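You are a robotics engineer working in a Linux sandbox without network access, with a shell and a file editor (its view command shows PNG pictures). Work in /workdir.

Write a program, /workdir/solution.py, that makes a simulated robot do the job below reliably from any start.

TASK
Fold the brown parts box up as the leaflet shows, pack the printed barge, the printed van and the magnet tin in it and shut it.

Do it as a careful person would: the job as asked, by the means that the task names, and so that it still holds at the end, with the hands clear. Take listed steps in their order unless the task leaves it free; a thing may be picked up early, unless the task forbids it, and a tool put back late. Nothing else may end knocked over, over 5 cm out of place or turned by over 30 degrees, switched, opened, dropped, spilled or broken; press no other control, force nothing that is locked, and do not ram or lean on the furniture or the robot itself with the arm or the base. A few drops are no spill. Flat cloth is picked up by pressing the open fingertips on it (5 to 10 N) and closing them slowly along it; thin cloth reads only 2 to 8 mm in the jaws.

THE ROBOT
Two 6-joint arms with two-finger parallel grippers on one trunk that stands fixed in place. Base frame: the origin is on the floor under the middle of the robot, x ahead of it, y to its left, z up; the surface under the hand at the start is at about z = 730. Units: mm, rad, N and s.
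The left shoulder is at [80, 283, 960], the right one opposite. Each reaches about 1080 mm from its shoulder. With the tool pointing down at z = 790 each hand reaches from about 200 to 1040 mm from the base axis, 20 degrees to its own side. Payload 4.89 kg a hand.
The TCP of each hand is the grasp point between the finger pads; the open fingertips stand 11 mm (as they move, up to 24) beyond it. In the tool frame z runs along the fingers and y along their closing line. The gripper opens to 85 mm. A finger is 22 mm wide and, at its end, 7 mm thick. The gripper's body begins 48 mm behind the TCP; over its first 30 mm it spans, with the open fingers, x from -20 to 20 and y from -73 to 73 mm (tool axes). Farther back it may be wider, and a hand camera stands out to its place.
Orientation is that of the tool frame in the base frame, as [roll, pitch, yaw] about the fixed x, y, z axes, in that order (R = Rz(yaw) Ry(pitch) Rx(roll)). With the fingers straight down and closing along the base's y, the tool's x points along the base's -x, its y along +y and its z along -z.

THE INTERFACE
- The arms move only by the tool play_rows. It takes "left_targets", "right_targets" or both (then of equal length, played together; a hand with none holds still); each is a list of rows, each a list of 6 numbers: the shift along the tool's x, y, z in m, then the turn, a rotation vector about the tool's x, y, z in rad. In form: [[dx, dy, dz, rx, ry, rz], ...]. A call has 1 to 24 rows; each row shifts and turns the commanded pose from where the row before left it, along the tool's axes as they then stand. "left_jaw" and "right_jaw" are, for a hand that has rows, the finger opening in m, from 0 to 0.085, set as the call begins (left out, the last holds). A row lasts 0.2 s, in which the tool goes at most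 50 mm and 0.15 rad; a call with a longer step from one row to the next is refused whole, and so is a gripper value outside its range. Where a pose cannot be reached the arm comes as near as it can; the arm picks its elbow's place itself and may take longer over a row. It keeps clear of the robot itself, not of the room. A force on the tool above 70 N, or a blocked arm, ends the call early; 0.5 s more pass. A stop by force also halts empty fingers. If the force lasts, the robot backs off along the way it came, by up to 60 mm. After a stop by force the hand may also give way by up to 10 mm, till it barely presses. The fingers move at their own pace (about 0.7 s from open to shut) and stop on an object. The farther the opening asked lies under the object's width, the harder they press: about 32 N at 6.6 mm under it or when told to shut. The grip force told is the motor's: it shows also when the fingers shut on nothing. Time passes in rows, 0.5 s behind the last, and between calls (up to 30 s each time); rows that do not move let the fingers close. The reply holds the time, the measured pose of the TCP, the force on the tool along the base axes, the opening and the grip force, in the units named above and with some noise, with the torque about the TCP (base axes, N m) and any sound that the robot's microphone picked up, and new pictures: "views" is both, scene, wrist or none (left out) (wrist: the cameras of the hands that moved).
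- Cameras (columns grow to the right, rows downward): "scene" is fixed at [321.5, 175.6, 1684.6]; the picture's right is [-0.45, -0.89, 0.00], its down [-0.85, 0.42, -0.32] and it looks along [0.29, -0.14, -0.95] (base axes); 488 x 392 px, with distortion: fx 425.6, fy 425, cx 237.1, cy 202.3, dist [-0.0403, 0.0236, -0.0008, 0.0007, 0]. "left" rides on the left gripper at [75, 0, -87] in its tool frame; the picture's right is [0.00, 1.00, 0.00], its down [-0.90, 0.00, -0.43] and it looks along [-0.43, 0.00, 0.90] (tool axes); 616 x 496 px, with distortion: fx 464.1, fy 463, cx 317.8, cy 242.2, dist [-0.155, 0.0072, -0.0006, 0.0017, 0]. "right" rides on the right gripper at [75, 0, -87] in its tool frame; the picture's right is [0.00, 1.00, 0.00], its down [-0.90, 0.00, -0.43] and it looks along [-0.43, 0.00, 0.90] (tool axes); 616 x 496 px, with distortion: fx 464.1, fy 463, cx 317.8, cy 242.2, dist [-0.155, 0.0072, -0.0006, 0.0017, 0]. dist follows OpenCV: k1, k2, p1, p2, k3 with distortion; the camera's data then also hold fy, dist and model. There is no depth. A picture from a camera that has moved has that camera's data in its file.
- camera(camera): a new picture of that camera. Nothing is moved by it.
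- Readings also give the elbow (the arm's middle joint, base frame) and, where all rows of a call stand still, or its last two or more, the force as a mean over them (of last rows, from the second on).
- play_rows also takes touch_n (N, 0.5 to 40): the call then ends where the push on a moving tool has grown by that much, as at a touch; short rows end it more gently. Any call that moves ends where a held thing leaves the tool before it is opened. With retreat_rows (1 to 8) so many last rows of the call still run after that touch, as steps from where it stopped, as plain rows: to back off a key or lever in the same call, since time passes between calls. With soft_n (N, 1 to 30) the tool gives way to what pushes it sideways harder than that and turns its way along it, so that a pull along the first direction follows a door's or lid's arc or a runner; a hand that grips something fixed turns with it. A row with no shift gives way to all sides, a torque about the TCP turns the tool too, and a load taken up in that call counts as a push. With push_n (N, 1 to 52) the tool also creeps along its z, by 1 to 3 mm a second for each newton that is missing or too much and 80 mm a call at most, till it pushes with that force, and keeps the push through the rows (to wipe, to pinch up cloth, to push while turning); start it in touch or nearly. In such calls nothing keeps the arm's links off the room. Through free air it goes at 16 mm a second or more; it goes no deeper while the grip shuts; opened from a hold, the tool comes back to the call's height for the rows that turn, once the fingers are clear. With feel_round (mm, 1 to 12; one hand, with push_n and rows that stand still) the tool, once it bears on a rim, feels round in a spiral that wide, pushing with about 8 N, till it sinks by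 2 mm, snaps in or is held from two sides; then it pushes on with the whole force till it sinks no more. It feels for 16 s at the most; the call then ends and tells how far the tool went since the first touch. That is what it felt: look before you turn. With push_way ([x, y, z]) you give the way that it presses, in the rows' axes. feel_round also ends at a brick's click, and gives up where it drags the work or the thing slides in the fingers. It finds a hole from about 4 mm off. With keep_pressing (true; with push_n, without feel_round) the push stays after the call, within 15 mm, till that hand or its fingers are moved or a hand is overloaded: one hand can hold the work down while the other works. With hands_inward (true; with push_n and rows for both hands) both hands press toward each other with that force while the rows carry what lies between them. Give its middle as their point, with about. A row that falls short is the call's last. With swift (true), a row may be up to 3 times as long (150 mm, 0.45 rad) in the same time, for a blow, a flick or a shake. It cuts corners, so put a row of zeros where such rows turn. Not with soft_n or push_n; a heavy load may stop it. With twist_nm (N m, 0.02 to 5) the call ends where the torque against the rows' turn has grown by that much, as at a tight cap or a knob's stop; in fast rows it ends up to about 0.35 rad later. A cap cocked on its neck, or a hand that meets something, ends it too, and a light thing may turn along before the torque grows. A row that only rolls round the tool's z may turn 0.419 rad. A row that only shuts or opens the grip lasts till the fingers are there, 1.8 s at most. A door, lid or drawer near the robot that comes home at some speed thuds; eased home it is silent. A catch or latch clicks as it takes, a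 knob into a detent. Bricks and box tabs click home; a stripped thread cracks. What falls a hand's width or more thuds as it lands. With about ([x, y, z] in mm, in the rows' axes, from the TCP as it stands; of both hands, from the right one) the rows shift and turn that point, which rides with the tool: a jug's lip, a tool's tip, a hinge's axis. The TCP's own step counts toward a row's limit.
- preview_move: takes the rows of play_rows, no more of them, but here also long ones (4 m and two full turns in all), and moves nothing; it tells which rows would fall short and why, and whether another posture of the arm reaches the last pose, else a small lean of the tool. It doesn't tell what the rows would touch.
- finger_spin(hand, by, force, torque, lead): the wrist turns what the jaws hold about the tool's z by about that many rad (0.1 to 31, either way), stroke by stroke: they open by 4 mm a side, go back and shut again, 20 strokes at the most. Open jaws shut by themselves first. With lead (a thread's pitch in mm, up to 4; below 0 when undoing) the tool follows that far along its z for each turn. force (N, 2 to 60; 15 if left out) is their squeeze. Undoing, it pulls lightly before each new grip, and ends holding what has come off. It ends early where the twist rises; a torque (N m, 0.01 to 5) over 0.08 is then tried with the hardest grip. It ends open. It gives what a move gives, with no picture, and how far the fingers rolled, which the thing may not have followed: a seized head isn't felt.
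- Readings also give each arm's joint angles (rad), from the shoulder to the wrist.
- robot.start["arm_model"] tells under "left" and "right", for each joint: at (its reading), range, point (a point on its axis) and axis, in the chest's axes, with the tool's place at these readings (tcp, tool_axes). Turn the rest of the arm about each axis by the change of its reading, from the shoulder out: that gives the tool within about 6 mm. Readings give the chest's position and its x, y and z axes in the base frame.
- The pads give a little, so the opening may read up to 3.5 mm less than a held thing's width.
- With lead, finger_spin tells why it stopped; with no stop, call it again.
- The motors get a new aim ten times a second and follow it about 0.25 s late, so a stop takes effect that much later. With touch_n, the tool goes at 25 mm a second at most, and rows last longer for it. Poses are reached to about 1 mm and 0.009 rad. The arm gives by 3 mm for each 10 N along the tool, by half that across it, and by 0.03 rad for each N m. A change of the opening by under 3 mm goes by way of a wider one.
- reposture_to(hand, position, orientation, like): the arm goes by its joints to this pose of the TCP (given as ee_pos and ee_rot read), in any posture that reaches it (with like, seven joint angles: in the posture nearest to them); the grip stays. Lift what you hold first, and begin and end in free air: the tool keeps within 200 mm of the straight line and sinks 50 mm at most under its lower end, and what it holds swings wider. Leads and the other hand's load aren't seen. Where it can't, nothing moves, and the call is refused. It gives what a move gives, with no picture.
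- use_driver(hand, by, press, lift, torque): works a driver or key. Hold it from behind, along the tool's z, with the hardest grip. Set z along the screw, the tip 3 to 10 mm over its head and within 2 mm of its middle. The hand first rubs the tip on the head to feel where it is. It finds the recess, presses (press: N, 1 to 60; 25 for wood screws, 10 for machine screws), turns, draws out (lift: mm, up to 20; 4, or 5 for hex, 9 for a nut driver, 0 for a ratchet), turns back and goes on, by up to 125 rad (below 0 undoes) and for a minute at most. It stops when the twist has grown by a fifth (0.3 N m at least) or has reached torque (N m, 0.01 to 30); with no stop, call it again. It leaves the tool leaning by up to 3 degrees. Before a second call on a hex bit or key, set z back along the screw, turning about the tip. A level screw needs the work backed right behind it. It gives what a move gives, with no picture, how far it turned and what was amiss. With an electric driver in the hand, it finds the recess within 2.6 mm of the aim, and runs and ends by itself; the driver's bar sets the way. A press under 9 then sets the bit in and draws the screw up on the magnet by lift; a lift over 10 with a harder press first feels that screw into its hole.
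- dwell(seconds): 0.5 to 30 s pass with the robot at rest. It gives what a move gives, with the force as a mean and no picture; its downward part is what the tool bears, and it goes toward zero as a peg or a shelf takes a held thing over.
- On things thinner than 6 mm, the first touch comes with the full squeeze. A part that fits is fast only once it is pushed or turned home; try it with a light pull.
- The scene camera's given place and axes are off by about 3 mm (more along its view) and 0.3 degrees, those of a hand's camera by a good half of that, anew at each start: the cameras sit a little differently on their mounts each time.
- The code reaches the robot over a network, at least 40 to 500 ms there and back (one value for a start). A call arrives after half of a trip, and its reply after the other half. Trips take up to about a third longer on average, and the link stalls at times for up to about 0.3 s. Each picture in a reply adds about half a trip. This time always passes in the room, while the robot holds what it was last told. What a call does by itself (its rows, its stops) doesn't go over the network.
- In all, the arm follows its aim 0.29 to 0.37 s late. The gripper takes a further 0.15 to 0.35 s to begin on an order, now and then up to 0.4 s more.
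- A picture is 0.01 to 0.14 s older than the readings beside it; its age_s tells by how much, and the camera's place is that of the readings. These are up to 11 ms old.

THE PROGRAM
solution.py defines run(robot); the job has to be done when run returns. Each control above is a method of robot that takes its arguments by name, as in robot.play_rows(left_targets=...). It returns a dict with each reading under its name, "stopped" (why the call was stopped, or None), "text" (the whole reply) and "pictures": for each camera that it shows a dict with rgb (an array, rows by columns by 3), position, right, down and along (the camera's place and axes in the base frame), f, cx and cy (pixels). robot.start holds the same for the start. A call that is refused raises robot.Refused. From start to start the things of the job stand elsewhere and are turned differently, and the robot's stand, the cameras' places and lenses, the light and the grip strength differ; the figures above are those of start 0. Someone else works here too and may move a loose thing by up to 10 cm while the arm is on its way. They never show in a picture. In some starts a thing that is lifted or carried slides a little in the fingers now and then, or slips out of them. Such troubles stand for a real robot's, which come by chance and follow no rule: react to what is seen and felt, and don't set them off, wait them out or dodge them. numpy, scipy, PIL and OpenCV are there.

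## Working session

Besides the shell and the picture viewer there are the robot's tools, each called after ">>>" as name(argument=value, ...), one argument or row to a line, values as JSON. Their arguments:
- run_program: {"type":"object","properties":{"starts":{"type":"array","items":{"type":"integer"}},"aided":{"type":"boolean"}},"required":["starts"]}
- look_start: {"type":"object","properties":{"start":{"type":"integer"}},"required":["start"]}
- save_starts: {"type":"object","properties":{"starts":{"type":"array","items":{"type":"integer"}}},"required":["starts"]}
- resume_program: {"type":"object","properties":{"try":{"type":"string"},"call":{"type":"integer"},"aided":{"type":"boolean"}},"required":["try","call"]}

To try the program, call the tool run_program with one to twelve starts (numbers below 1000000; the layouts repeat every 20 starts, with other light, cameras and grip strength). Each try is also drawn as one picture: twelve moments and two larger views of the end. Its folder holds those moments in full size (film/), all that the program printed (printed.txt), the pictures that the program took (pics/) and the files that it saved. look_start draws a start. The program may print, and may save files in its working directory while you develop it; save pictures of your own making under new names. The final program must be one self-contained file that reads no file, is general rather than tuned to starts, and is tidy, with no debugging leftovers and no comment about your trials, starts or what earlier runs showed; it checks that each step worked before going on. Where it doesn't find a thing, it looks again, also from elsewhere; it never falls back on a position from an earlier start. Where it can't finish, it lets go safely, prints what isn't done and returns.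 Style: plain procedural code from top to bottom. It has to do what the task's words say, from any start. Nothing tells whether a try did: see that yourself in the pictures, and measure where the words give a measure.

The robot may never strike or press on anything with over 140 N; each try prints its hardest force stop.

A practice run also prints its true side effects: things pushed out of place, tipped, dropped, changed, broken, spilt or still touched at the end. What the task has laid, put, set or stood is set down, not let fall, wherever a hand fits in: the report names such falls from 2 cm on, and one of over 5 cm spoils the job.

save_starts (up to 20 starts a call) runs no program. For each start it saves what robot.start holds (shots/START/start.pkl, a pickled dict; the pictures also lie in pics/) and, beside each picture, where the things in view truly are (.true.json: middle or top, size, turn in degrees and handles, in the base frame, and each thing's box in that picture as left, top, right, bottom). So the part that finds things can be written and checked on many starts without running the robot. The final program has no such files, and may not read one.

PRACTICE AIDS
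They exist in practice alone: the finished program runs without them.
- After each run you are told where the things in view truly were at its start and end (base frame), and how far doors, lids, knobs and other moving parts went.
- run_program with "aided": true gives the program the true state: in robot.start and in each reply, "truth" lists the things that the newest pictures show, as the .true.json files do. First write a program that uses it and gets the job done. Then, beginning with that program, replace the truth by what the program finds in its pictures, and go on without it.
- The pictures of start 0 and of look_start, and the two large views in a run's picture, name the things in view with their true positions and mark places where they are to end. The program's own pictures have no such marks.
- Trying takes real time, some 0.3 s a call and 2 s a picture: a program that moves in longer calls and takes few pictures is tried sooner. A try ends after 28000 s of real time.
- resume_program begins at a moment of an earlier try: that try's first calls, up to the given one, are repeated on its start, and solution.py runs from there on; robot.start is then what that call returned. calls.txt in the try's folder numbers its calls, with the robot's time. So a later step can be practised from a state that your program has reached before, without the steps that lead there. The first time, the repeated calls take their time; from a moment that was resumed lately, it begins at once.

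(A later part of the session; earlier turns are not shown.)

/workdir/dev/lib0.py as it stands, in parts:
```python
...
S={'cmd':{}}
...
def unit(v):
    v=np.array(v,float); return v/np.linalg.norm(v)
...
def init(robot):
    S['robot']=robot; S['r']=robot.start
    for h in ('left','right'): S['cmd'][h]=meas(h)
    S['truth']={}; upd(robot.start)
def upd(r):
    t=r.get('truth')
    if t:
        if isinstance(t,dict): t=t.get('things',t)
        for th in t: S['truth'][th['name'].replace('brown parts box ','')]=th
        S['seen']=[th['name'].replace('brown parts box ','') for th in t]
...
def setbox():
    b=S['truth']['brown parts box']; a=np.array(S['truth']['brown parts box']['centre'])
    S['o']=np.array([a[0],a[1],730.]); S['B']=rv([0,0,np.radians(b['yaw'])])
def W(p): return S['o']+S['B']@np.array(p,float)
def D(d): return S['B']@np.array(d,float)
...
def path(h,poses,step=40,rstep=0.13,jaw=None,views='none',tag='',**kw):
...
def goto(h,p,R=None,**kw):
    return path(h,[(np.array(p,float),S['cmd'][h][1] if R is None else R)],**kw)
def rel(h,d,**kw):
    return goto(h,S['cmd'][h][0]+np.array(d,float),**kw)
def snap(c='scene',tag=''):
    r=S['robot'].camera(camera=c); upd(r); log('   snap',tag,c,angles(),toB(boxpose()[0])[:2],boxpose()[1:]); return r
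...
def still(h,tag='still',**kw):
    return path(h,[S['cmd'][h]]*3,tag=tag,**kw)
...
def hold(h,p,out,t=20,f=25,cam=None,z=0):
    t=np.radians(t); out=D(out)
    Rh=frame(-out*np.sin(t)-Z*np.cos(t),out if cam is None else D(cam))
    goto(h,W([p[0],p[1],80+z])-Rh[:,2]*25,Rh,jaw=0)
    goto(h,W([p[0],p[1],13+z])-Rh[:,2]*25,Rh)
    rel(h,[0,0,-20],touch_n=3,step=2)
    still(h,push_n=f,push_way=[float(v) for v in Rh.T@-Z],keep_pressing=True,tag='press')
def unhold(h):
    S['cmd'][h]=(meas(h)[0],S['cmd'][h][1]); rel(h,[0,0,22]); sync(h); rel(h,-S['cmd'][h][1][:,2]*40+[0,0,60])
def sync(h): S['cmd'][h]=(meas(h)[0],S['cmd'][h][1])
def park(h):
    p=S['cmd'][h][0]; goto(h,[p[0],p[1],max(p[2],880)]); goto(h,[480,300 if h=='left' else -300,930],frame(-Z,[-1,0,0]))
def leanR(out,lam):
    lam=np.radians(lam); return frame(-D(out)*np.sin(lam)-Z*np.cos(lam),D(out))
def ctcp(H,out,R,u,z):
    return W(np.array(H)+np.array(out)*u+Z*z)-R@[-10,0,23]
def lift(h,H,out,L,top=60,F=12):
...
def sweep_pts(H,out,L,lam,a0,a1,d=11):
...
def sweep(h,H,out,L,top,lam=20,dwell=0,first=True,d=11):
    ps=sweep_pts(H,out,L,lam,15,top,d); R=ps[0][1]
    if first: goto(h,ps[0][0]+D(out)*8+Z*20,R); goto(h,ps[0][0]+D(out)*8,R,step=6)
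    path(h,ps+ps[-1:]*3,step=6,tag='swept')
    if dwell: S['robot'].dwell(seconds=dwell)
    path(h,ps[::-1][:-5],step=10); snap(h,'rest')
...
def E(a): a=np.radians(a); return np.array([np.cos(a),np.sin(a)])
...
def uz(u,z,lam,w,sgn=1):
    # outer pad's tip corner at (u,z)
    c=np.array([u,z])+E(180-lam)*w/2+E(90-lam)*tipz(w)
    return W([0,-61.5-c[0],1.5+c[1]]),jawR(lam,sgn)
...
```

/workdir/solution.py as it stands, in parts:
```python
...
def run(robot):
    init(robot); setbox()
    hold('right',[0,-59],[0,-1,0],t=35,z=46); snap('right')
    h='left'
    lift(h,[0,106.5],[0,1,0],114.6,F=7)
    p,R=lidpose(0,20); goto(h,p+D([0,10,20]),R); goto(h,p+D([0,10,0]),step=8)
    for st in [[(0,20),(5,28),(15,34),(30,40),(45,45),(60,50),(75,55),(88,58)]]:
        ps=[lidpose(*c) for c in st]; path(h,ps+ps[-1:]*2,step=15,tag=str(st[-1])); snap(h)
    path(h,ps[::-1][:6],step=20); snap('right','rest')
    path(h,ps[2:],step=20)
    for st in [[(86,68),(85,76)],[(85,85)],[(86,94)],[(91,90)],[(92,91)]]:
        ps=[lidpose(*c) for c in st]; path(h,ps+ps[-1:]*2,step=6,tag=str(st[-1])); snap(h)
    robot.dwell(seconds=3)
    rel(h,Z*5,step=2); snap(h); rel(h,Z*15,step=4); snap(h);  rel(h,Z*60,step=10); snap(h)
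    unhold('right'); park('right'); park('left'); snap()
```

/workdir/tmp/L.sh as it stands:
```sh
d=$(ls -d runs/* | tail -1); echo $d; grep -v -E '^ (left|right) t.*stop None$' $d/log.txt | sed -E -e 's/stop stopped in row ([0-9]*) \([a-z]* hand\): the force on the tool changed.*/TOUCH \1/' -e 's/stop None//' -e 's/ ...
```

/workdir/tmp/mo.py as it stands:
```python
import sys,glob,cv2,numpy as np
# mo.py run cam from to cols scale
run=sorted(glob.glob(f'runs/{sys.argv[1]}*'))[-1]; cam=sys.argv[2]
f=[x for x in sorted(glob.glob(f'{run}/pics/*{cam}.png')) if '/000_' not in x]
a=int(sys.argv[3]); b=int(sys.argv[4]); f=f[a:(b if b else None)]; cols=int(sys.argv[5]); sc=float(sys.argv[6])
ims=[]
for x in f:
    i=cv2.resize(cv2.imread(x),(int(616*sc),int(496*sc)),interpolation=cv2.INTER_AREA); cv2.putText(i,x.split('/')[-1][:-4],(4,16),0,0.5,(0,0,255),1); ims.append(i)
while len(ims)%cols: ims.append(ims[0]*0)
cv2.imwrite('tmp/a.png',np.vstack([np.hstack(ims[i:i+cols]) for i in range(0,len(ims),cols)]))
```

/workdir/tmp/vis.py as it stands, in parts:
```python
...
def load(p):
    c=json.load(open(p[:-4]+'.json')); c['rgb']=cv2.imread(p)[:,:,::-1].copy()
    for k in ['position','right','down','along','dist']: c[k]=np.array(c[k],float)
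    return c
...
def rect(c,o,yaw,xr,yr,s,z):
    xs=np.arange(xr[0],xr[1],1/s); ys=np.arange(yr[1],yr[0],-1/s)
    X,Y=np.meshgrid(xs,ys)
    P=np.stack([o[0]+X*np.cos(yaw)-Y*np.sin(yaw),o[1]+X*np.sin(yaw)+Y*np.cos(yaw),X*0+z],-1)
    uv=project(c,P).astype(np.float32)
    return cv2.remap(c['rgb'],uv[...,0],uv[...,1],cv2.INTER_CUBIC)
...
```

>>> resume_program(
  try="021_start1",
  call=223,
  aided=true,
)

```text
start 1: the program ran to its end; ended at 524 s after 44 calls; force stops 0; side effects: none; picture: runs/022_start1/film.png
truly, at the start (base frame, mm): brown parts box middle [558.0, -9.0, 731.0], turned -46.0 degrees; printed barge middle [360.0, 94.0, 739.0], turned 172.0 degrees; brown parts box inside top [559.0, -7.0, 733.0], turned -46.0 degrees; printed van middle [674.0, -198.0, 739.0], turned -97.0 degrees; magnet tin middle [844.0, -260.0, 738.0], turned -115.0 degrees; parts box leaflet middle [838.0, 245.0, 863.0], turned -44.0 degrees; brown parts box lid flap middle [729.0, 157.0, 731.0], turned to 0.0 degrees (shut 90.0, open 0.0); brown parts box left lid wing middle [613.0, 174.0, 731.0], turned to 0.0 degrees (shut 90.0, open 0.0); brown parts box lid middle [676.0, 105.0, 731.0], turned to -0.0 degrees (shut 90.0, open 0.0); brown parts box left back ear middle [546.0, 124.0, 731.0], turned to 0.0 degrees (shut 90.0, open 0.0); brown parts box right lid wing middle [742.0, 39.0, 731.0], turned to 0.0 degrees (shut 90.0, open 0.0); brown parts box back wall middle [619.0, 50.0, 731.0], turned to -0.0 degrees (shut 90.0, open 0.0); brown parts box right front ear middle [568.0, -144.0, 731.0], turned to -0.0 degrees (shut 90.0, open 0.0); brown parts box right back ear middle [690.0, -25.0, 731.0], turned to 0.0 degrees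 (shut 90.0, open 0.0); brown parts box left side middle [486.0, 66.0, 731.0], turned to 0.0 degrees (shut 90.0, open 0.0); brown parts box right side middle [630.0, -83.0, 731.0], turned to 0.0 degrees (shut 90.0, open 0.0)
truly, at the end (base frame, mm): brown parts box middle [500.0, -71.0, 731.0], turned -46.0 degrees; printed barge middle [360.0, 94.0, 739.0], turned 172.0 degrees; brown parts box inside top [501.0, -70.0, 733.0], turned -46.0 degrees; printed van middle [674.0, -198.0, 739.0], turned -97.0 degrees; magnet tin middle [844.0, -260.0, 738.0], turned -115.0 degrees; brown parts box wall top middle [458.0, -111.0, 777.0], turned to 80.3 degrees (shut 90.0, open 0.0); brown parts box right side middle [557.0, -130.0, 754.0], turned to 88.8 degrees (shut 90.0, open 0.0); brown parts box front wall middle [455.0, -114.0, 754.0], turned to 89.4 degrees (shut 90.0, open 0.0); brown parts box inner wall middle [460.0, -109.0, 755.0], turned to 98.6 degrees (shut 90.0, open 0.0); brown parts box left lid wing middle [549.0, 81.0, 790.0], turned to 95.6 degrees (shut 90.0, open 0.0); brown parts box lid flap middle [630.0, 54.0, 825.0], turned to 91.2 degrees (shut 90.0, open 0.0); brown parts box right back ear middle [581.0, -72.0, 754.0], turned to 91.2 degrees (shut 90.0, open 0.0); brown parts box lid middle [608.0, 33.0, 775.0], turned to 30.9 degrees (shut 90.0, open 0.0); brown parts box left back ear middle [502.0, 10.0, 754.0], turned to 92.4 degrees (shut 90.0, open 0.0); brown parts box left side middle [443.0, -12.0, 754.0], turned to 88.8 degrees (shut 90.0, open 0.0); brown parts box right lid wing middle [653.0, -27.0, 789.0], turned to 97.3 degrees (shut 90.0, open 0.0)
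truly, parts that move: brown parts box lid flap turns from 90 (shut) to 0 (open) degrees: 0 at the start, 0 to 172 on the way, 91.2 at the end; brown parts box left lid wing turns from 90 (shut) to 0 (open) degrees: 0 at the start, 0 to 165.8 on the way, 95.6 at the end; brown parts box lid turns from 90 (shut) to 0 (open) degrees: -0 at the start, -0.2 to 59.5 on the way, 30.9 at the end; brown parts box left back ear turns from 90 (shut) to 0 (open) degrees: 0 at the start, 0 to 92.6 on the way, 92.4 at the end; brown parts box right lid wing turns from 90 (shut) to 0 (open) degrees: 0 at the start, 0 to 168.2 on the way, 97.3 at the end; brown parts box back wall turns from 90 (shut) to 0 (open) degrees: -0 at the start, -0.1 to 12.6 on the way, 9.2 at the end; brown parts box right front ear turns from 90 (shut) to 0 (open) degrees: -0 at the start, -0 to 90.8 on the way, 90.8 at the end; brown parts box right back ear turns from 90 (shut) to 0 (open) degrees: 0 at the start, 0 to 91.3 on the way, 91.2 at the end
```

```bash
cd /workdir; sh tmp/L.sh 220 | tail -40 | sed -E 's/ (lfe|rfe|ls|rs)=[0-9]+//g; s/oF \[[^]]*\]//; s/\(-4[0-9].0, 0\)//'
```

```text
runs/022_start1
 [ -0.2 -74.5 68.5] F [-0.1 0.4 0.2]  TOUCH 9
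press [ 0.9 -74.6 67.4] rerr 0.018 F [-1.1 -1.9 21.1]  
 snap right fw=90 iw=99 lbe=92 rbe=91 wt=80 [0. 0.] 
 [ -0. 237.1 24.1] F [-0.2 0.3 0.8]  TOUCH 12
edge [ 0.3 231.8 23.9] F [-0.3 7.1 1.8]  
lifted [ -0.2 175.8 122.1] F [-1.8 3.5 4.2]  
 snap rest left fw=91 iw=99 lbe=92 llw=96 l=24 lf=102 rbe=91 rlw=97 wt=80 [0. 0.] 
(88, 58) [ -0.5 -1.2 121.6] F [-0. 0.6 -0.4]  
 snap left bw=13 fw=91 iw=99 lbe=92 lf=102 rbe=91 wt=80 [0.7 0.7] 
 snap rest right fw=91 iw=99 llw=96 l=17 lf=91 rlw=97 wt=80 [0.7 0.7] 
(85, 76) [ -0.3 -14. 101.1] F [-0.2 0.9 0.3]  
 snap left bw=9 fw=91 iw=99 lbe=92 l=31 rbe=91 wt=80 [-0. 1.4] 
(85, 85) [ -0.5 -22.3 87.6] F [ 0.4 -1.3 1.2]  
 snap left bw=9 fw=91 iw=99 lbe=92 l=31 rbe=91 wt=80 [-0. 1.4] 
(86, 94) [ -1. -25.2 71.4] F [0.1 0.5 0.1]  
 snap left bw=9 fw=91 iw=99 lbe=92 l=31 rbe=91 wt=80 [-0. 1.4] 
(91, 90) [ -1.1 -28.9 69.1] F [ 0.3 1.8 -1. ]  
 snap left bw=9 fw=91 iw=99 lbe=92 llw=96 l=31 rbe=91 wt=80 [-0. 1.4] 
(92, 91) [ -0.5 -29.6 66.7] F [-0.3 2.4 1.9]  
 snap left bw=9 fw=91 iw=99 lbe=92 llw=96 l=31 rbe=91 wt=80 [0.7 2.1] 
 snap left bw=9 fw=91 iw=99 lbe=92 llw=96 l=31 rbe=91 wt=80 [0.7 2.1] 
 snap left bw=9 fw=91 iw=99 lbe=92 llw=96 l=31 rbe=91 rlw=97 wt=80 [0.7 2.1] 
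 snap left bw=9 fw=91 iw=99 lbe=92 llw=96 l=31 rbe=91 rlw=97 wt=80 [0.7 2.1] 
 snap scene fw=89 iw=99 lbe=92 llw=96 l=31 lf=91 rbe=91 rlw=97 wt=80 [0.7 2.1] 
```

```bash
cd /workdir; python3 tmp/mo.py 022 left -11 -8 3 0.7; cp tmp/a.png tmp/b.png; python3 tmp/mo.py 022 right -2 0 2 0.7; python3 -c "
import cv2,numpy as np
a=cv2.imread('tmp/a.png');b=cv2.imread('tmp/b.png');a=np.pad(a,((0,0),(0,b.shape[1]-a.shape[1]),(0,0)));cv2.imwrite('tmp/a.png',np.vstack([b,a]))"; head -20 runs/022_start1/calls.txt | tail -1; sed -n '224,245p' runs/022_start1/calls.txt | tr '\n' ';'
```

```text
20 49.1 s camera
224 446.4 s play_rows;225 447.8 s play_rows;226 450.3 s play_rows;227 451.8 s play_rows;228 452.1 s camera;229 456.9 s play_rows;230 458.3 s play_rows;231 461.5 s play_rows;232 462.6 s play_rows;233 464.9 s play_rows;234 469.0 s play_rows;235 471.5 s play_rows;236 471.8 s camera;237 473.3 s play_rows;238 474.7 s play_rows;239 480.4 s play_rows;240 480.8 s camera;241 484.8 s play_rows;242 485.1 s camera;243 489.2 s play_rows;244 491.5 s play_rows;245 491.8 s camera;
```

View /workdir/tmp/a.png

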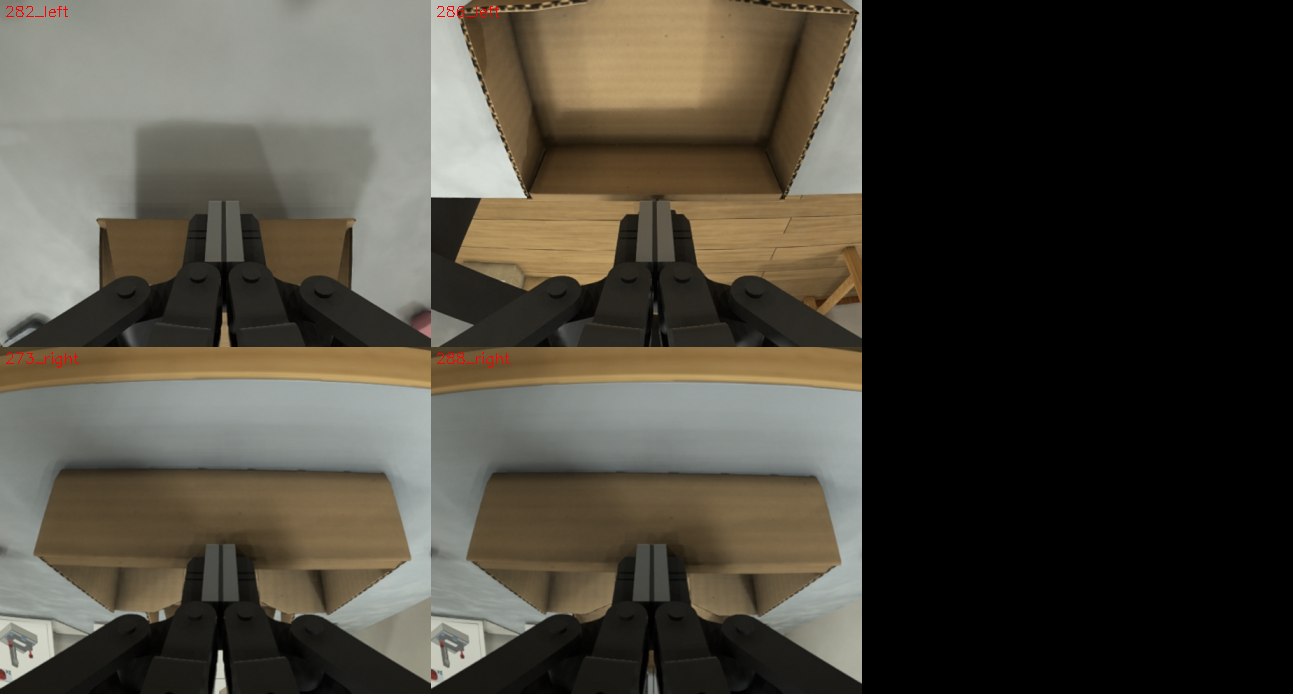

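```bash
cd /workdir; cat >> dev/lib0.py <<'E'
def bk(c,lam):
    R=leanR([0,1,0],lam); return ctcp([0,61.5,1.5],[0,1,0],R,*c),R
def lidpt(al,be,s): return 45*E(al)+s*E(al+be)-2.5*E(al+be+90)
E
cat > dev/e9.py <<'E'
def run(robot):
    init(robot); setbox()
    h='left'
    path(h,[bk(lidpt(0,60,114)+[6,0],0)],step=10) if 0 else None
    ps=[bk(lidpt(0,62,112),0),bk(lidpt(0,64,106),15),bk(lidpt(0,68,95),30),bk(lidpt(0,72,50),30),bk(lidpt(0,75,18),30)]
    path(h,ps+ps[-1:]*2,step=10,tag='down'); snap('right')
    for st in [[(8,70,18),(16,66,17),(24,64,16),(32,62,14),(42,62,11)],[(52,60,7),(62,60,3)]]:
        ps=[bk(lidpt(*c),30) for c in st]; path(h,ps+ps[-1:]*2,step=6,tag=str(st[-1])); snap(h)
    ps=[bk(r*E(a)-2.5*E(a+90),30) for a,r in [(70,43),(80,39),(94,37)]]
    path(h,ps+ps[-1:]*2,step=6,tag='wall'); snap(h); robot.dwell(seconds=4)
    path(h,[bk([15,32],30),bk([50,32],30)],step=10); snap(h,'rest')
    for st in [[(45,35,25),(55,42,25),(65,48,25),(75,54,25),(84,60,25)],[(87,70,26),(88,78,28)],[(89,90,30)],[(91,90,60)],[(91,92,90)]]:
        ps=[bk(lidpt(*c),np.clip(172-c[0]-c[1],0,30)) for c in st]; path(h,ps+ps[-1:]*2,step=5,tag=str(st[-1])); snap(h)
    robot.dwell(seconds=3)
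    rel(h,Z*5,step=2); snap(h); rel(h,Z*15,step=4); snap(h);  rel(h,Z*60,step=10); snap(h)
    unhold('right'); park('right'); park('left'); snap()
E
cat dev/lib0.py dev/e9.py > solution.py; python3 - <<'E'
s=open('/workdir/solution.py').read()
s=s.replace("init(robot); setbox()\n    h='left'","init(robot); upd(robot.camera(camera='scene')); setbox()\n    h='left'; rel(h,D([0,-1.5,-1.5]))").replace("rel(h,D([0,-1.5,-1.5]))","S['cmd'][h]=(S['cmd'][h][0]+D([0,-1.5,-1.5]),S['cmd'][h][1])")
open('/workdir/solution.py','w').write(s)
E
```

```text
(no output)
```

>>> resume_program(
  try="022_start1",
  call=234,
  aided=true,
)

```text
start 1: the program ran to its end; ended at 530 s after 36 calls; force stops 0; side effects: none; picture: runs/023_start1/film.png
truly, at the start (base frame, mm): brown parts box middle [558.0, -9.0, 731.0], turned -46.0 degrees; printed barge middle [360.0, 94.0, 739.0], turned 172.0 degrees; brown parts box inside top [559.0, -7.0, 733.0], turned -46.0 degrees; printed van middle [674.0, -198.0, 739.0], turned -97.0 degrees; magnet tin middle [844.0, -260.0, 738.0], turned -115.0 degrees; parts box leaflet middle [838.0, 245.0, 863.0], turned -44.0 degrees; brown parts box lid flap middle [729.0, 157.0, 731.0], turned to 0.0 degrees (shut 90.0, open 0.0); brown parts box left lid wing middle [613.0, 174.0, 731.0], turned to 0.0 degrees (shut 90.0, open 0.0); brown parts box lid middle [676.0, 105.0, 731.0], turned to -0.0 degrees (shut 90.0, open 0.0); brown parts box left back ear middle [546.0, 124.0, 731.0], turned to 0.0 degrees (shut 90.0, open 0.0); brown parts box right lid wing middle [742.0, 39.0, 731.0], turned to 0.0 degrees (shut 90.0, open 0.0); brown parts box back wall middle [619.0, 50.0, 731.0], turned to -0.0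 degrees (shut 90.0, open 0.0); brown parts box right front ear middle [568.0, -144.0, 731.0], turned to -0.0 degrees (shut 90.0, open 0.0); brown parts box right back ear middle [690.0, -25.0, 731.0], turned to 0.0 degrees (shut 90.0, open 0.0); brown parts box left side middle [486.0, 66.0, 731.0], turned to 0.0 degrees (shut 90.0, open 0.0); brown parts box right side middle [630.0, -83.0, 731.0], turned to 0.0 degrees (shut 90.0, open 0.0)
truly, at the end (base frame, mm): brown parts box middle [500.0, -71.0, 731.0], turned -46.0 degrees; printed barge middle [360.0, 94.0, 739.0], turned 172.0 degrees; brown parts box inside top [501.0, -70.0, 733.0], turned -46.0 degrees; printed van middle [674.0, -198.0, 739.0], turned -97.0 degrees; magnet tin middle [844.0, -260.0, 738.0], turned -115.0 degrees; brown parts box wall top middle [457.0, -111.0, 777.0], turned to 80.4 degrees (shut 90.0, open 0.0); brown parts box right side middle [556.0, -130.0, 754.0], turned to 89.6 degrees (shut 90.0, open 0.0); brown parts box front wall middle [455.0, -114.0, 754.0], turned to 89.4 degrees (shut 90.0, open 0.0); brown parts box inner wall middle [460.0, -109.0, 755.0], turned to 98.6 degrees (shut 90.0, open 0.0); brown parts box right lid wing middle [598.0, -81.0, 819.0], turned to 97.2 degrees (shut 90.0, open 0.0); brown parts box lid flap middle [538.0, -35.0, 868.0], turned to 102.5 degrees (shut 90.0, open 0.0); brown parts box left lid wing middle [494.0, 28.0, 819.0], turned to 95.6 degrees (shut 90.0, open 0.0); brown parts box right back ear middle [581.0, -71.0, 754.0], turned to 88.5 degrees (shut 90.0, open 0.0); brown parts box lid middle [558.0, -16.0, 820.0], turned to 54.4 degrees (shut 90.0, open 0.0); brown parts box left side middle [443.0, -12.0, 754.0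], turned to 89.6 degrees (shut 90.0, open 0.0); brown parts box back wall middle [555.0, -18.0, 748.0], turned to 47.4 degrees (shut 90.0, open 0.0)
truly, parts that move: brown parts box lid flap turns from 90 (shut) to 0 (open) degrees: 0 at the start, 0 to 102.6 on the way, 102.5 at the end; brown parts box left lid wing turns from 90 (shut) to 0 (open) degrees: 0 at the start, 0 to 95.6 on the way, 95.6 at the end; brown parts box lid turns from 90 (shut) to 0 (open) degrees: -0 at the start, -0 to 92.8 on the way, 54.4 at the end; brown parts box left back ear turns from 90 (shut) to 0 (open) degrees: 0 at the start, 0 to 92.2 on the way, 88.6 at the end; brown parts box right lid wing turns from 90 (shut) to 0 (open) degrees: 0 at the start, 0 to 97.4 on the way, 97.2 at the end; brown parts box back wall turns from 90 (shut) to 0 (open) degrees: -0 at the start, -0.1 to 90.7 on the way, 47.4 at the end; brown parts box right front ear turns from 90 (shut) to 0 (open) degrees: -0 at the start, -0 to -0 on the way, -0 at the end; brown parts box right back ear turns from 90 (shut) to 0 (open) degrees: 0 at the start, 0 to 91.4 on the way, 88.5 at the end
```

```bash
cd /workdir; sh tmp/L.sh 220 | tail -40 | sed -E 's/ (lfe|rfe|ls|rs|fw|iw|wt)=[0-9]+//g; s/oF \[[^]]*\]//; s/\(-4[0-9].0, 0\)//'
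```

```text
runs/023_start1
down [ -0.1 133.9 32.2] F [-0.6 0.1 0.8]  
 snap right bw=8 lbe=92 llw=96 l=57 lf=102 rbe=91 rlw=97 [0. 0.] 
(42, 62, 11) [ 0.2 116.8 58.6] F [-0.9 4.7 3.1]  
 snap left bw=44 lbe=92 llw=96 l=46 lf=102 rbe=91 rlw=97 [0.7 0.7] 
(62, 60, 3) [ 1.3 105.3 62.2] F [-0.7 5.4 4.1]  
 snap left bw=61 lbe=92 llw=96 l=44 lf=102 rbe=91 rlw=97 [0.7 0.7] 
wall [ 1.5 83.6 61.2] rerr 0.011 F [-2.6 5.5 15.4]  
 snap left bw=91 lbe=92 llw=96 l=32 lf=102 rbe=91 rlw=97 [0.7 0.7] 
 snap rest left bw=48 lbe=92 llw=96 l=31 lf=102 rbe=91 rlw=97 [0.7 0.7] 
(84, 60, 25) [ 0.1 66.9 79.3] F [-0.1 2.5 -0.1]  
 snap left bw=91 lbe=92 llw=96 l=46 lf=102 rbe=91 rlw=97 [0.7 0.7] 
(88, 78, 28) [-0. 49.2 79.4] F [-0.9 2.7 3.4]  
 snap left bw=91 lbe=92 llw=96 l=70 lf=102 rbe=91 rlw=97 [0.7 0.7] 
(89, 90, 30) [ 0.6 41.5 74.1] F [1.2 1.4 3. ]  
 snap left bw=91 lbe=92 llw=96 l=85 lf=102 rbe=91 rlw=97 [0.7 0.7] 
(91, 90, 60) [ 0.3 12.4 72.4] F [0.2 3.3 5.2]  
 snap left bw=91 lbe=92 llw=96 l=89 lf=102 rbe=91 rlw=97 [0.7 0.7] 
(91, 92, 90) [ 0.2 -19.1 68. ] F [0.7 0.2 2.5]  
 snap left bw=91 lbe=92 llw=96 l=92 lf=102 rlw=97 [1.4 1.4] 
 snap left bw=90 lbe=92 llw=96 l=89 lf=102 rlw=97 [0.7 2.1] 
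 snap left bw=87 lbe=92 llw=96 l=84 lf=102 rlw=97 [0.7 2.1] 
 snap left lbe=89 llw=96 l=55 lf=102 rbe=88 rlw=97 [0.7 2.1] 
 snap scene lbe=89 llw=96 l=54 lf=102 rbe=88 rlw=97 [0.7 2.1] 
```

```bash
cd /workdir
cat >> dev/lib0.py <<'E'
def fr(y,z,lam):
    R=leanR([0,-1,0],lam); return W([0,y,z])-R@[-10,0,23],R
E
cat > dev/e10.py <<'E'
def run(robot):
    init(robot); setbox()
    unhold('left'); park('left')
    h='right'
    goto(h,*uz(10,20,0,30),jaw=30); still(h,jaw=0); rel(h,D([0,-95,1]),step=15); still(h,jaw=30); rel(h,Z*60); snap(); setbox()
    hold('left',[-12,165],[-1,0,0],t=30)
    lift(h,[77,176],[1,0,0],37.5)
    sweep(h,[77,176],[1,0,0],37.5,170,dwell=2,d=9); rel(h,Z*70)
    unhold('left'); park('left'); snap(); setbox()
    hold(h,[12,155],unit([1,-1,0]),t=30)
    h='left'
    lift(h,[-77,176],[-1,0,0],37.5)
    sweep(h,[-77,176],[-1,0,0],37.5,170,dwell=2,d=9); rel(h,Z*70); snap(); setbox()
    lift(h,[0,219.6],[0,1,0],37.4,top=65)
    unhold('right'); snap(); setbox()
    hold('right',[0,-62],[0,-1,0],t=45,z=46); snap('right')
    H=[0,219.6]; out=[0,1,0]
    ps=sweep_pts(H,out,37.4,0,18,84,11); R=ps[0][1]
    goto(h,ps[0][0]+D(out)*8,R,step=6); path(h,ps+ps[-1:]*2,step=5,tag='flap'); snap(h)
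    goto(h,*bk([158.1+4,8],0),step=4); rel(h,[0,0,-12],touch_n=3,step=1); z0=S['cmd'][h][0][2]; snap(h)
    p=bk([158.1+1.5-1,0],0)[0]; p[2]=z0+.5
    for k in range(4):
        r=path(h,[(p,R)]*4,step=2,tag='edge'); f=np.array(r[h+'_force'])@D(out)
        if f>6: break
        p=p-D(out)*1.5
    e=114.6+1-f/2.5; ps=[]
    for a in np.radians(np.r_[2,4,7,10:61:5]):
        n=-.5-a; ps.append((p+D(out)*(e*np.cos(a)-n*np.sin(a)-e)+Z*(e*np.sin(a)+n*np.cos(a)+1.),R))
    path(h,ps+ps[-1:]*2,tag='lifted'); snap('right')
    ps=[bk(lidpt(0,62,112),0),bk(lidpt(0,64,106),15),bk(lidpt(0,68,95),30),bk(lidpt(0,72,50),30),bk(lidpt(0,75,18),30)]
    path(h,ps+ps[-1:]*2,step=10,tag='down'); snap('right')
    ps=[bk(lidpt(*c),30) for c in [(8,70,18),(16,66,17),(24,64,16),(32,62,14),(42,62,11),(52,60,7),(62,60,3)]]
    ps+=[bk(r*E(a)-2.5*E(a+90),30) for a,r in [(70,43),(80,39),(92,37)]]
    path(h,ps+ps[-1:]*2,step=6,tag='wall'); snap(h); robot.dwell(seconds=4)
    path(h,[bk([15,32],30),bk([50,32],30)],step=10); snap(h,'rest')
    ps=[bk(lidpt(*c),30) for c in [(45,35,25),(55,42,25),(65,48,25),(75,52,25),(86,54,27),(89,56,40),(89,57,62)]]
    path(h,ps+ps[-1:]*2,step=5,tag='half'); snap(h); snap('right')
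    g='right'
    sync(g); rel(g,Z*12); sync(g); rel(g,-S['cmd'][g][1][:,2]*25,step=10); snap(g,'free')
    path(g,[fr(-85,84,6)]*2,step=10); snap(g)
    path(g,[fr(*c,6) for c in [(-72,82),(-66,75),(-58,64),(-49,53),(-49,53),(-49,53)]],step=4,tag='tuck'); snap(g)
    def top(ps_,s): 
        R=leanR([0,1,0],30); c=lidpt(89,91-ps_,s); return W([0,61.5+c[0],1.5+c[1]])-R@[10,0,23],R
    ps=[top(a,42) for a in (28,22,16,10)]
    path(h,ps+ps[-1:]*2,step=4,tag='lower'); snap(h); snap(g)
    path(g,[fr(-80,60,6),fr(-100,90,30)],step=10); snap(g)
    ps=[top(4,44),top(-3,50),top(-4,50)]
    path(h,ps+ps[-1:]*2,step=4,tag='home'); snap(h); robot.dwell(seconds=3)
    rel(h,Z*15,step=4); snap(h);  rel(h,Z*60,step=10); snap(h)
    park('right'); park('left'); robot.dwell(seconds=20); snap()
E
cat dev/lib0.py dev/e10.py > solution.py
```

```text
(no output)
```

>>> resume_program(
  try="020_start1",
  call=142,
  aided=true,
)

```text
start 1: the program ran to its end; ended at 527 s after 120 calls; force stops 0; side effects: none; picture: runs/024_start1/film.png
truly, at the start (base frame, mm): brown parts box middle [558.0, -9.0, 731.0], turned -46.0 degrees; printed barge middle [360.0, 94.0, 739.0], turned 172.0 degrees; brown parts box inside top [559.0, -7.0, 733.0], turned -46.0 degrees; printed van middle [674.0, -198.0, 739.0], turned -97.0 degrees; magnet tin middle [844.0, -260.0, 738.0], turned -115.0 degrees; parts box leaflet middle [838.0, 245.0, 863.0], turned -44.0 degrees; brown parts box lid flap middle [729.0, 157.0, 731.0], turned to 0.0 degrees (shut 90.0, open 0.0); brown parts box left lid wing middle [613.0, 174.0, 731.0], turned to 0.0 degrees (shut 90.0, open 0.0); brown parts box lid middle [676.0, 105.0, 731.0], turned to -0.0 degrees (shut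 90.0, open 0.0); brown parts box left back ear middle [546.0, 124.0, 731.0], turned to 0.0 degrees (shut 90.0, open 0.0); brown parts box right lid wing middle [742.0, 39.0, 731.0], turned to 0.0 degrees (shut 90.0, open 0.0); brown parts box back wall middle [619.0, 50.0, 731.0], turned to -0.0 degrees (shut 90.0, open 0.0); brown parts box right front ear middle [568.0, -144.0, 731.0], turned to -0.0 degrees (shut 90.0, open 0.0); brown parts box right back ear middle [690.0, -25.0, 731.0], turned to 0.0 degrees (shut 90.0, open 0.0); brown parts box left side middle [486.0, 66.0, 731.0], turned to 0.0 degrees (shut 90.0, open 0.0); brown parts box right side middle [630.0, -83.0, 731.0], turned to 0.0 degrees (shut 90.0, open 0.0)
truly, at the end (base frame, mm): brown parts box middle [495.0, -75.0, 731.0], turned -47.0 degrees; printed barge middle [360.0, 94.0, 739.0], turned 172.0 degrees; brown parts box inside top [496.0, -74.0, 733.0], turned -47.0 degrees; printed van middle [674.0, -198.0, 739.0], turned -97.0 degrees; magnet tin middle [844.0, -260.0, 738.0], turned -115.0 degrees; brown parts box wall top middle [453.0, -116.0, 777.0], turned to 80.7 degrees (shut 90.0, open 0.0); brown parts box right side middle [551.0, -135.0, 754.0], turned to 89.6 degrees (shut 90.0, open 0.0); brown parts box right lid wing middle [551.0, -127.0, 757.0], turned to 96.3 degrees (shut 90.0, open 0.0); brown parts box front wall middle [450.0, -118.0, 754.0], turned to 89.4 degrees (shut 90.0, open 0.0); brown parts box inner wall middle [455.0, -113.0, 755.0], turned to 98.4 degrees (shut 90.0, open 0.0); brown parts box lid flap middle [459.0, -110.0, 753.0], turned to 84.3 degrees (shut 90.0, open 0.0); brown parts box lid middle [500.0, -71.0, 774.0], turned to 95.1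 degrees (shut 90.0, open 0.0); brown parts box right back ear middle [576.0, -76.0, 754.0], turned to 89.8 degrees (shut 90.0, open 0.0); brown parts box back wall middle [541.0, -32.0, 754.0], turned to 87.4 degrees (shut 90.0, open 0.0); brown parts box left lid wing middle [447.0, -17.0, 757.0], turned to 96.3 degrees (shut 90.0, open 0.0); brown parts box left side middle [439.0, -16.0, 754.0], turned to 89.6 degrees (shut 90.0, open 0.0)
truly, parts that move: brown parts box lid flap turns from 90 (shut) to 0 (open) degrees: 0 at the start, 0 to 92.2 on the way, 84.3 at the end; brown parts box left lid wing turns from 90 (shut) to 0 (open) degrees: 0 at the start, 0 to 169 on the way, 96.3 at the end; brown parts box lid turns from 90 (shut) to 0 (open) degrees: -0 at the start, -0.2 to 95.1 on the way, 95.1 at the end; brown parts box left back ear turns from 90 (shut) to 0 (open) degrees: 0 at the start, 0 to 162.3 on the way, 89.8 at the end; brown parts box right lid wing turns from 90 (shut) to 0 (open) degrees: 0 at the start, 0 to 170.2 on the way, 96.3 at the end; brown parts box back wall turns from 90 (shut) to 0 (open) degrees: -0 at the start, -0.1 to 88.5 on the way, 87.4 at the end; brown parts box right front ear turns from 90 (shut) to 0 (open) degrees: -0 at the start, -0 to 89.6 on the way, 89.6 at the end; brown parts box right back ear turns from 90 (shut) to 0 (open) degrees: 0 at the start, 0 to 161.4 on the way, 89.8 at the end
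```

```bash
cd /workdir; sh tmp/L.sh 220 | tail -42 | sed -E 's/ (lfe|rfe|ls|rs|fw|iw|wt|lbe|rbe)=[0-9]+//g; s/oF \[[^]]*\]//; s/\(-4[0-9].0, 0\)//'
```

```text
swept [-63.9 175.2 32.5] F [-0.9 0.9 2.8]  
swept [-60.2 175.3 31. ] F [-0.1 1.6 2.8]  
 snap rest left llw=98 rlw=99 [1.4 0. ] 
 snap scene llw=98 rlw=99 [1.4 0. ] 
 [ 1.4 271.7 24.2] F [ 0.4 -0.8 0.4]  TOUCH 11
edge [ -0.4 267.5 23.9] F [1.8 4.6 2.4]  
edge [ -0.5 267.2 24. ] rerr 0.013 F [ 2.4 11.1 1. ]  
lifted [ -0.9 247.1 57.5] F [-2. 8. 7.3]  
 snap rest left llw=98 lf=30 rlw=99 [ 0.7 -0.7] 
 snap scene llw=98 lf=30 rlw=99 [ 0.7 -0.7] 
 [ -0.8 -80.3 62.8] F [-0.6 -0.7 0.7]  TOUCH 10
press [ -0.6 -82. 59.5] rerr 0.015 F [-0.7 -6.4 17.1]  
 snap right llw=98 lf=30 rlw=99 [-0.7 0.7] 
flap [ -0.9 237.5 50. ] F [0.9 3.3 0.8]  
 snap left llw=98 l=1 lf=82 rlw=98 [-0. 1.4] 
 [ -1. 234.2 24. ] F [1. 3.1 0.5]  TOUCH 11
 snap left llw=98 lf=88 rlw=98 [-0. 1.4] 
edge [ -0.5 233.3 24. ] F [-2.8 7.9 1.1]  
lifted [ -0.2 175.1 121.7] F [-0.1 1.2 -0.8]  
 snap right bw=10 llw=98 l=50 lf=51 rlw=98 [-0. 1.4] 
down [ -0.5 135.7 34.4] F [-0.2 5.7 2.6]  
 snap right bw=7 llw=98 l=61 lf=66 rlw=98 [-0. 1.4] 
wall [ 0.2 89.9 65.7] rerr 0.010 F [-5.7 13.2 29.4]  
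 snap left bw=69 llw=109 l=84 lf=51 rlw=110 [-0. 1.4] 
 snap rest left bw=29 llw=98 l=52 lf=51 rlw=99 [-0. 1.4] 
half [-0.8 43.6 90.5] F [ 0.3 -0.1 0. ]  
half [-0.6 32.2 97.2] F [ 0.6 -0.1 1. ]  
 snap left bw=83 llw=97 l=67 lf=51 rlw=96 [0.7 2.1] 
 snap right bw=83 llw=97 l=67 lf=51 rlw=96 [0.7 2.1] 
 snap free right bw=83 llw=97 l=67 lf=51 rlw=96 [0.6 3.5] 
 snap right bw=83 llw=97 l=67 lf=51 rlw=96 [0.7 2.1] 
tuck [ -1.1 -61.3 75.6] F [ 0.4 -2.3 -0.4]  
 snap right bw=83 llw=97 l=66 lf=86 rlw=96 [-0.7 2.1] 
lower [-0.8 25.4 82.4] F [1.5 1.9 5.6]  
 snap left bw=86 llw=96 l=83 lf=92 rlw=96 [-0.7 2.1] 
 snap right bw=86 llw=96 l=83 lf=92 rlw=96 [-0.7 2.1] 
 snap right bw=86 llw=96 l=85 lf=92 rlw=96 [-0.7 2.1] 
home [-0.3 15.4 71.8] F [-0. 1.6 6.5]  
 snap left bw=88 llw=96 l=94 lf=86 rlw=96 [ 0. -2.8] 
 snap left bw=87 llw=96 l=95 lf=84 rlw=96 [ 0. -2.8] 
 snap left bw=87 llw=96 l=95 lf=84 rlw=96 [ 0. -2.8] 
 snap scene bw=87 llw=96 l=95 lf=84 rlw=96 [ 0. -2.8] 
```

```bash
cd /workdir
cat > tmp/lay.py <<'E'
import sys; sys.path.insert(0,'tmp')
from vis import *
ims=[]
for k in range(20):
    c=load(f'shots/{k}/pics/000_scene.png')
    im=rect(c,[0,0],-np.pi/2,(-620,680),(50,1150),0.26,730)[:,:,::-1].copy()
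    P=lambda x,y:(int((-y+620)*.26),int((1150-x)*.26))
    t=json.load(open(f'shots/{k}/pics/000_scene.true.json'))
    t=t['things'] if isinstance(t,dict) else t
    for th in t:
        if th['name']=='parts box leaflet':
            a=np.radians(th['yaw']); R=np.array([[np.cos(a),-np.sin(a)],[np.sin(a),np.cos(a)]]); s=th['size']
            q=[P(*(np.array(th['centre'][:2])+R@[i*s[0]/2,j*s[1]/2])) for i,j in [(1,1),(1,-1),(-1,-1),(-1,1)]]
            cv2.polylines(im,[np.array(q)],True,(0,0,255),1)
        if th['name'] in('printed barge','printed van','magnet tin'): cv2.circle(im,P(*th['centre'][:2]),9,(0,255,255),1)
    cv2.circle(im,P(550,0),2,(255,0,0),-1)
    cv2.putText(im,str(k),(3,14),0,0.5,(255,255,255),2); ims.append(im)
cv2.imwrite('tmp/a.png',np.vstack([np.hstack(ims[i:i+5]) for i in range(0,20,5)]))
E
python3 tmp/lay.py
```

```text
(no output)
```

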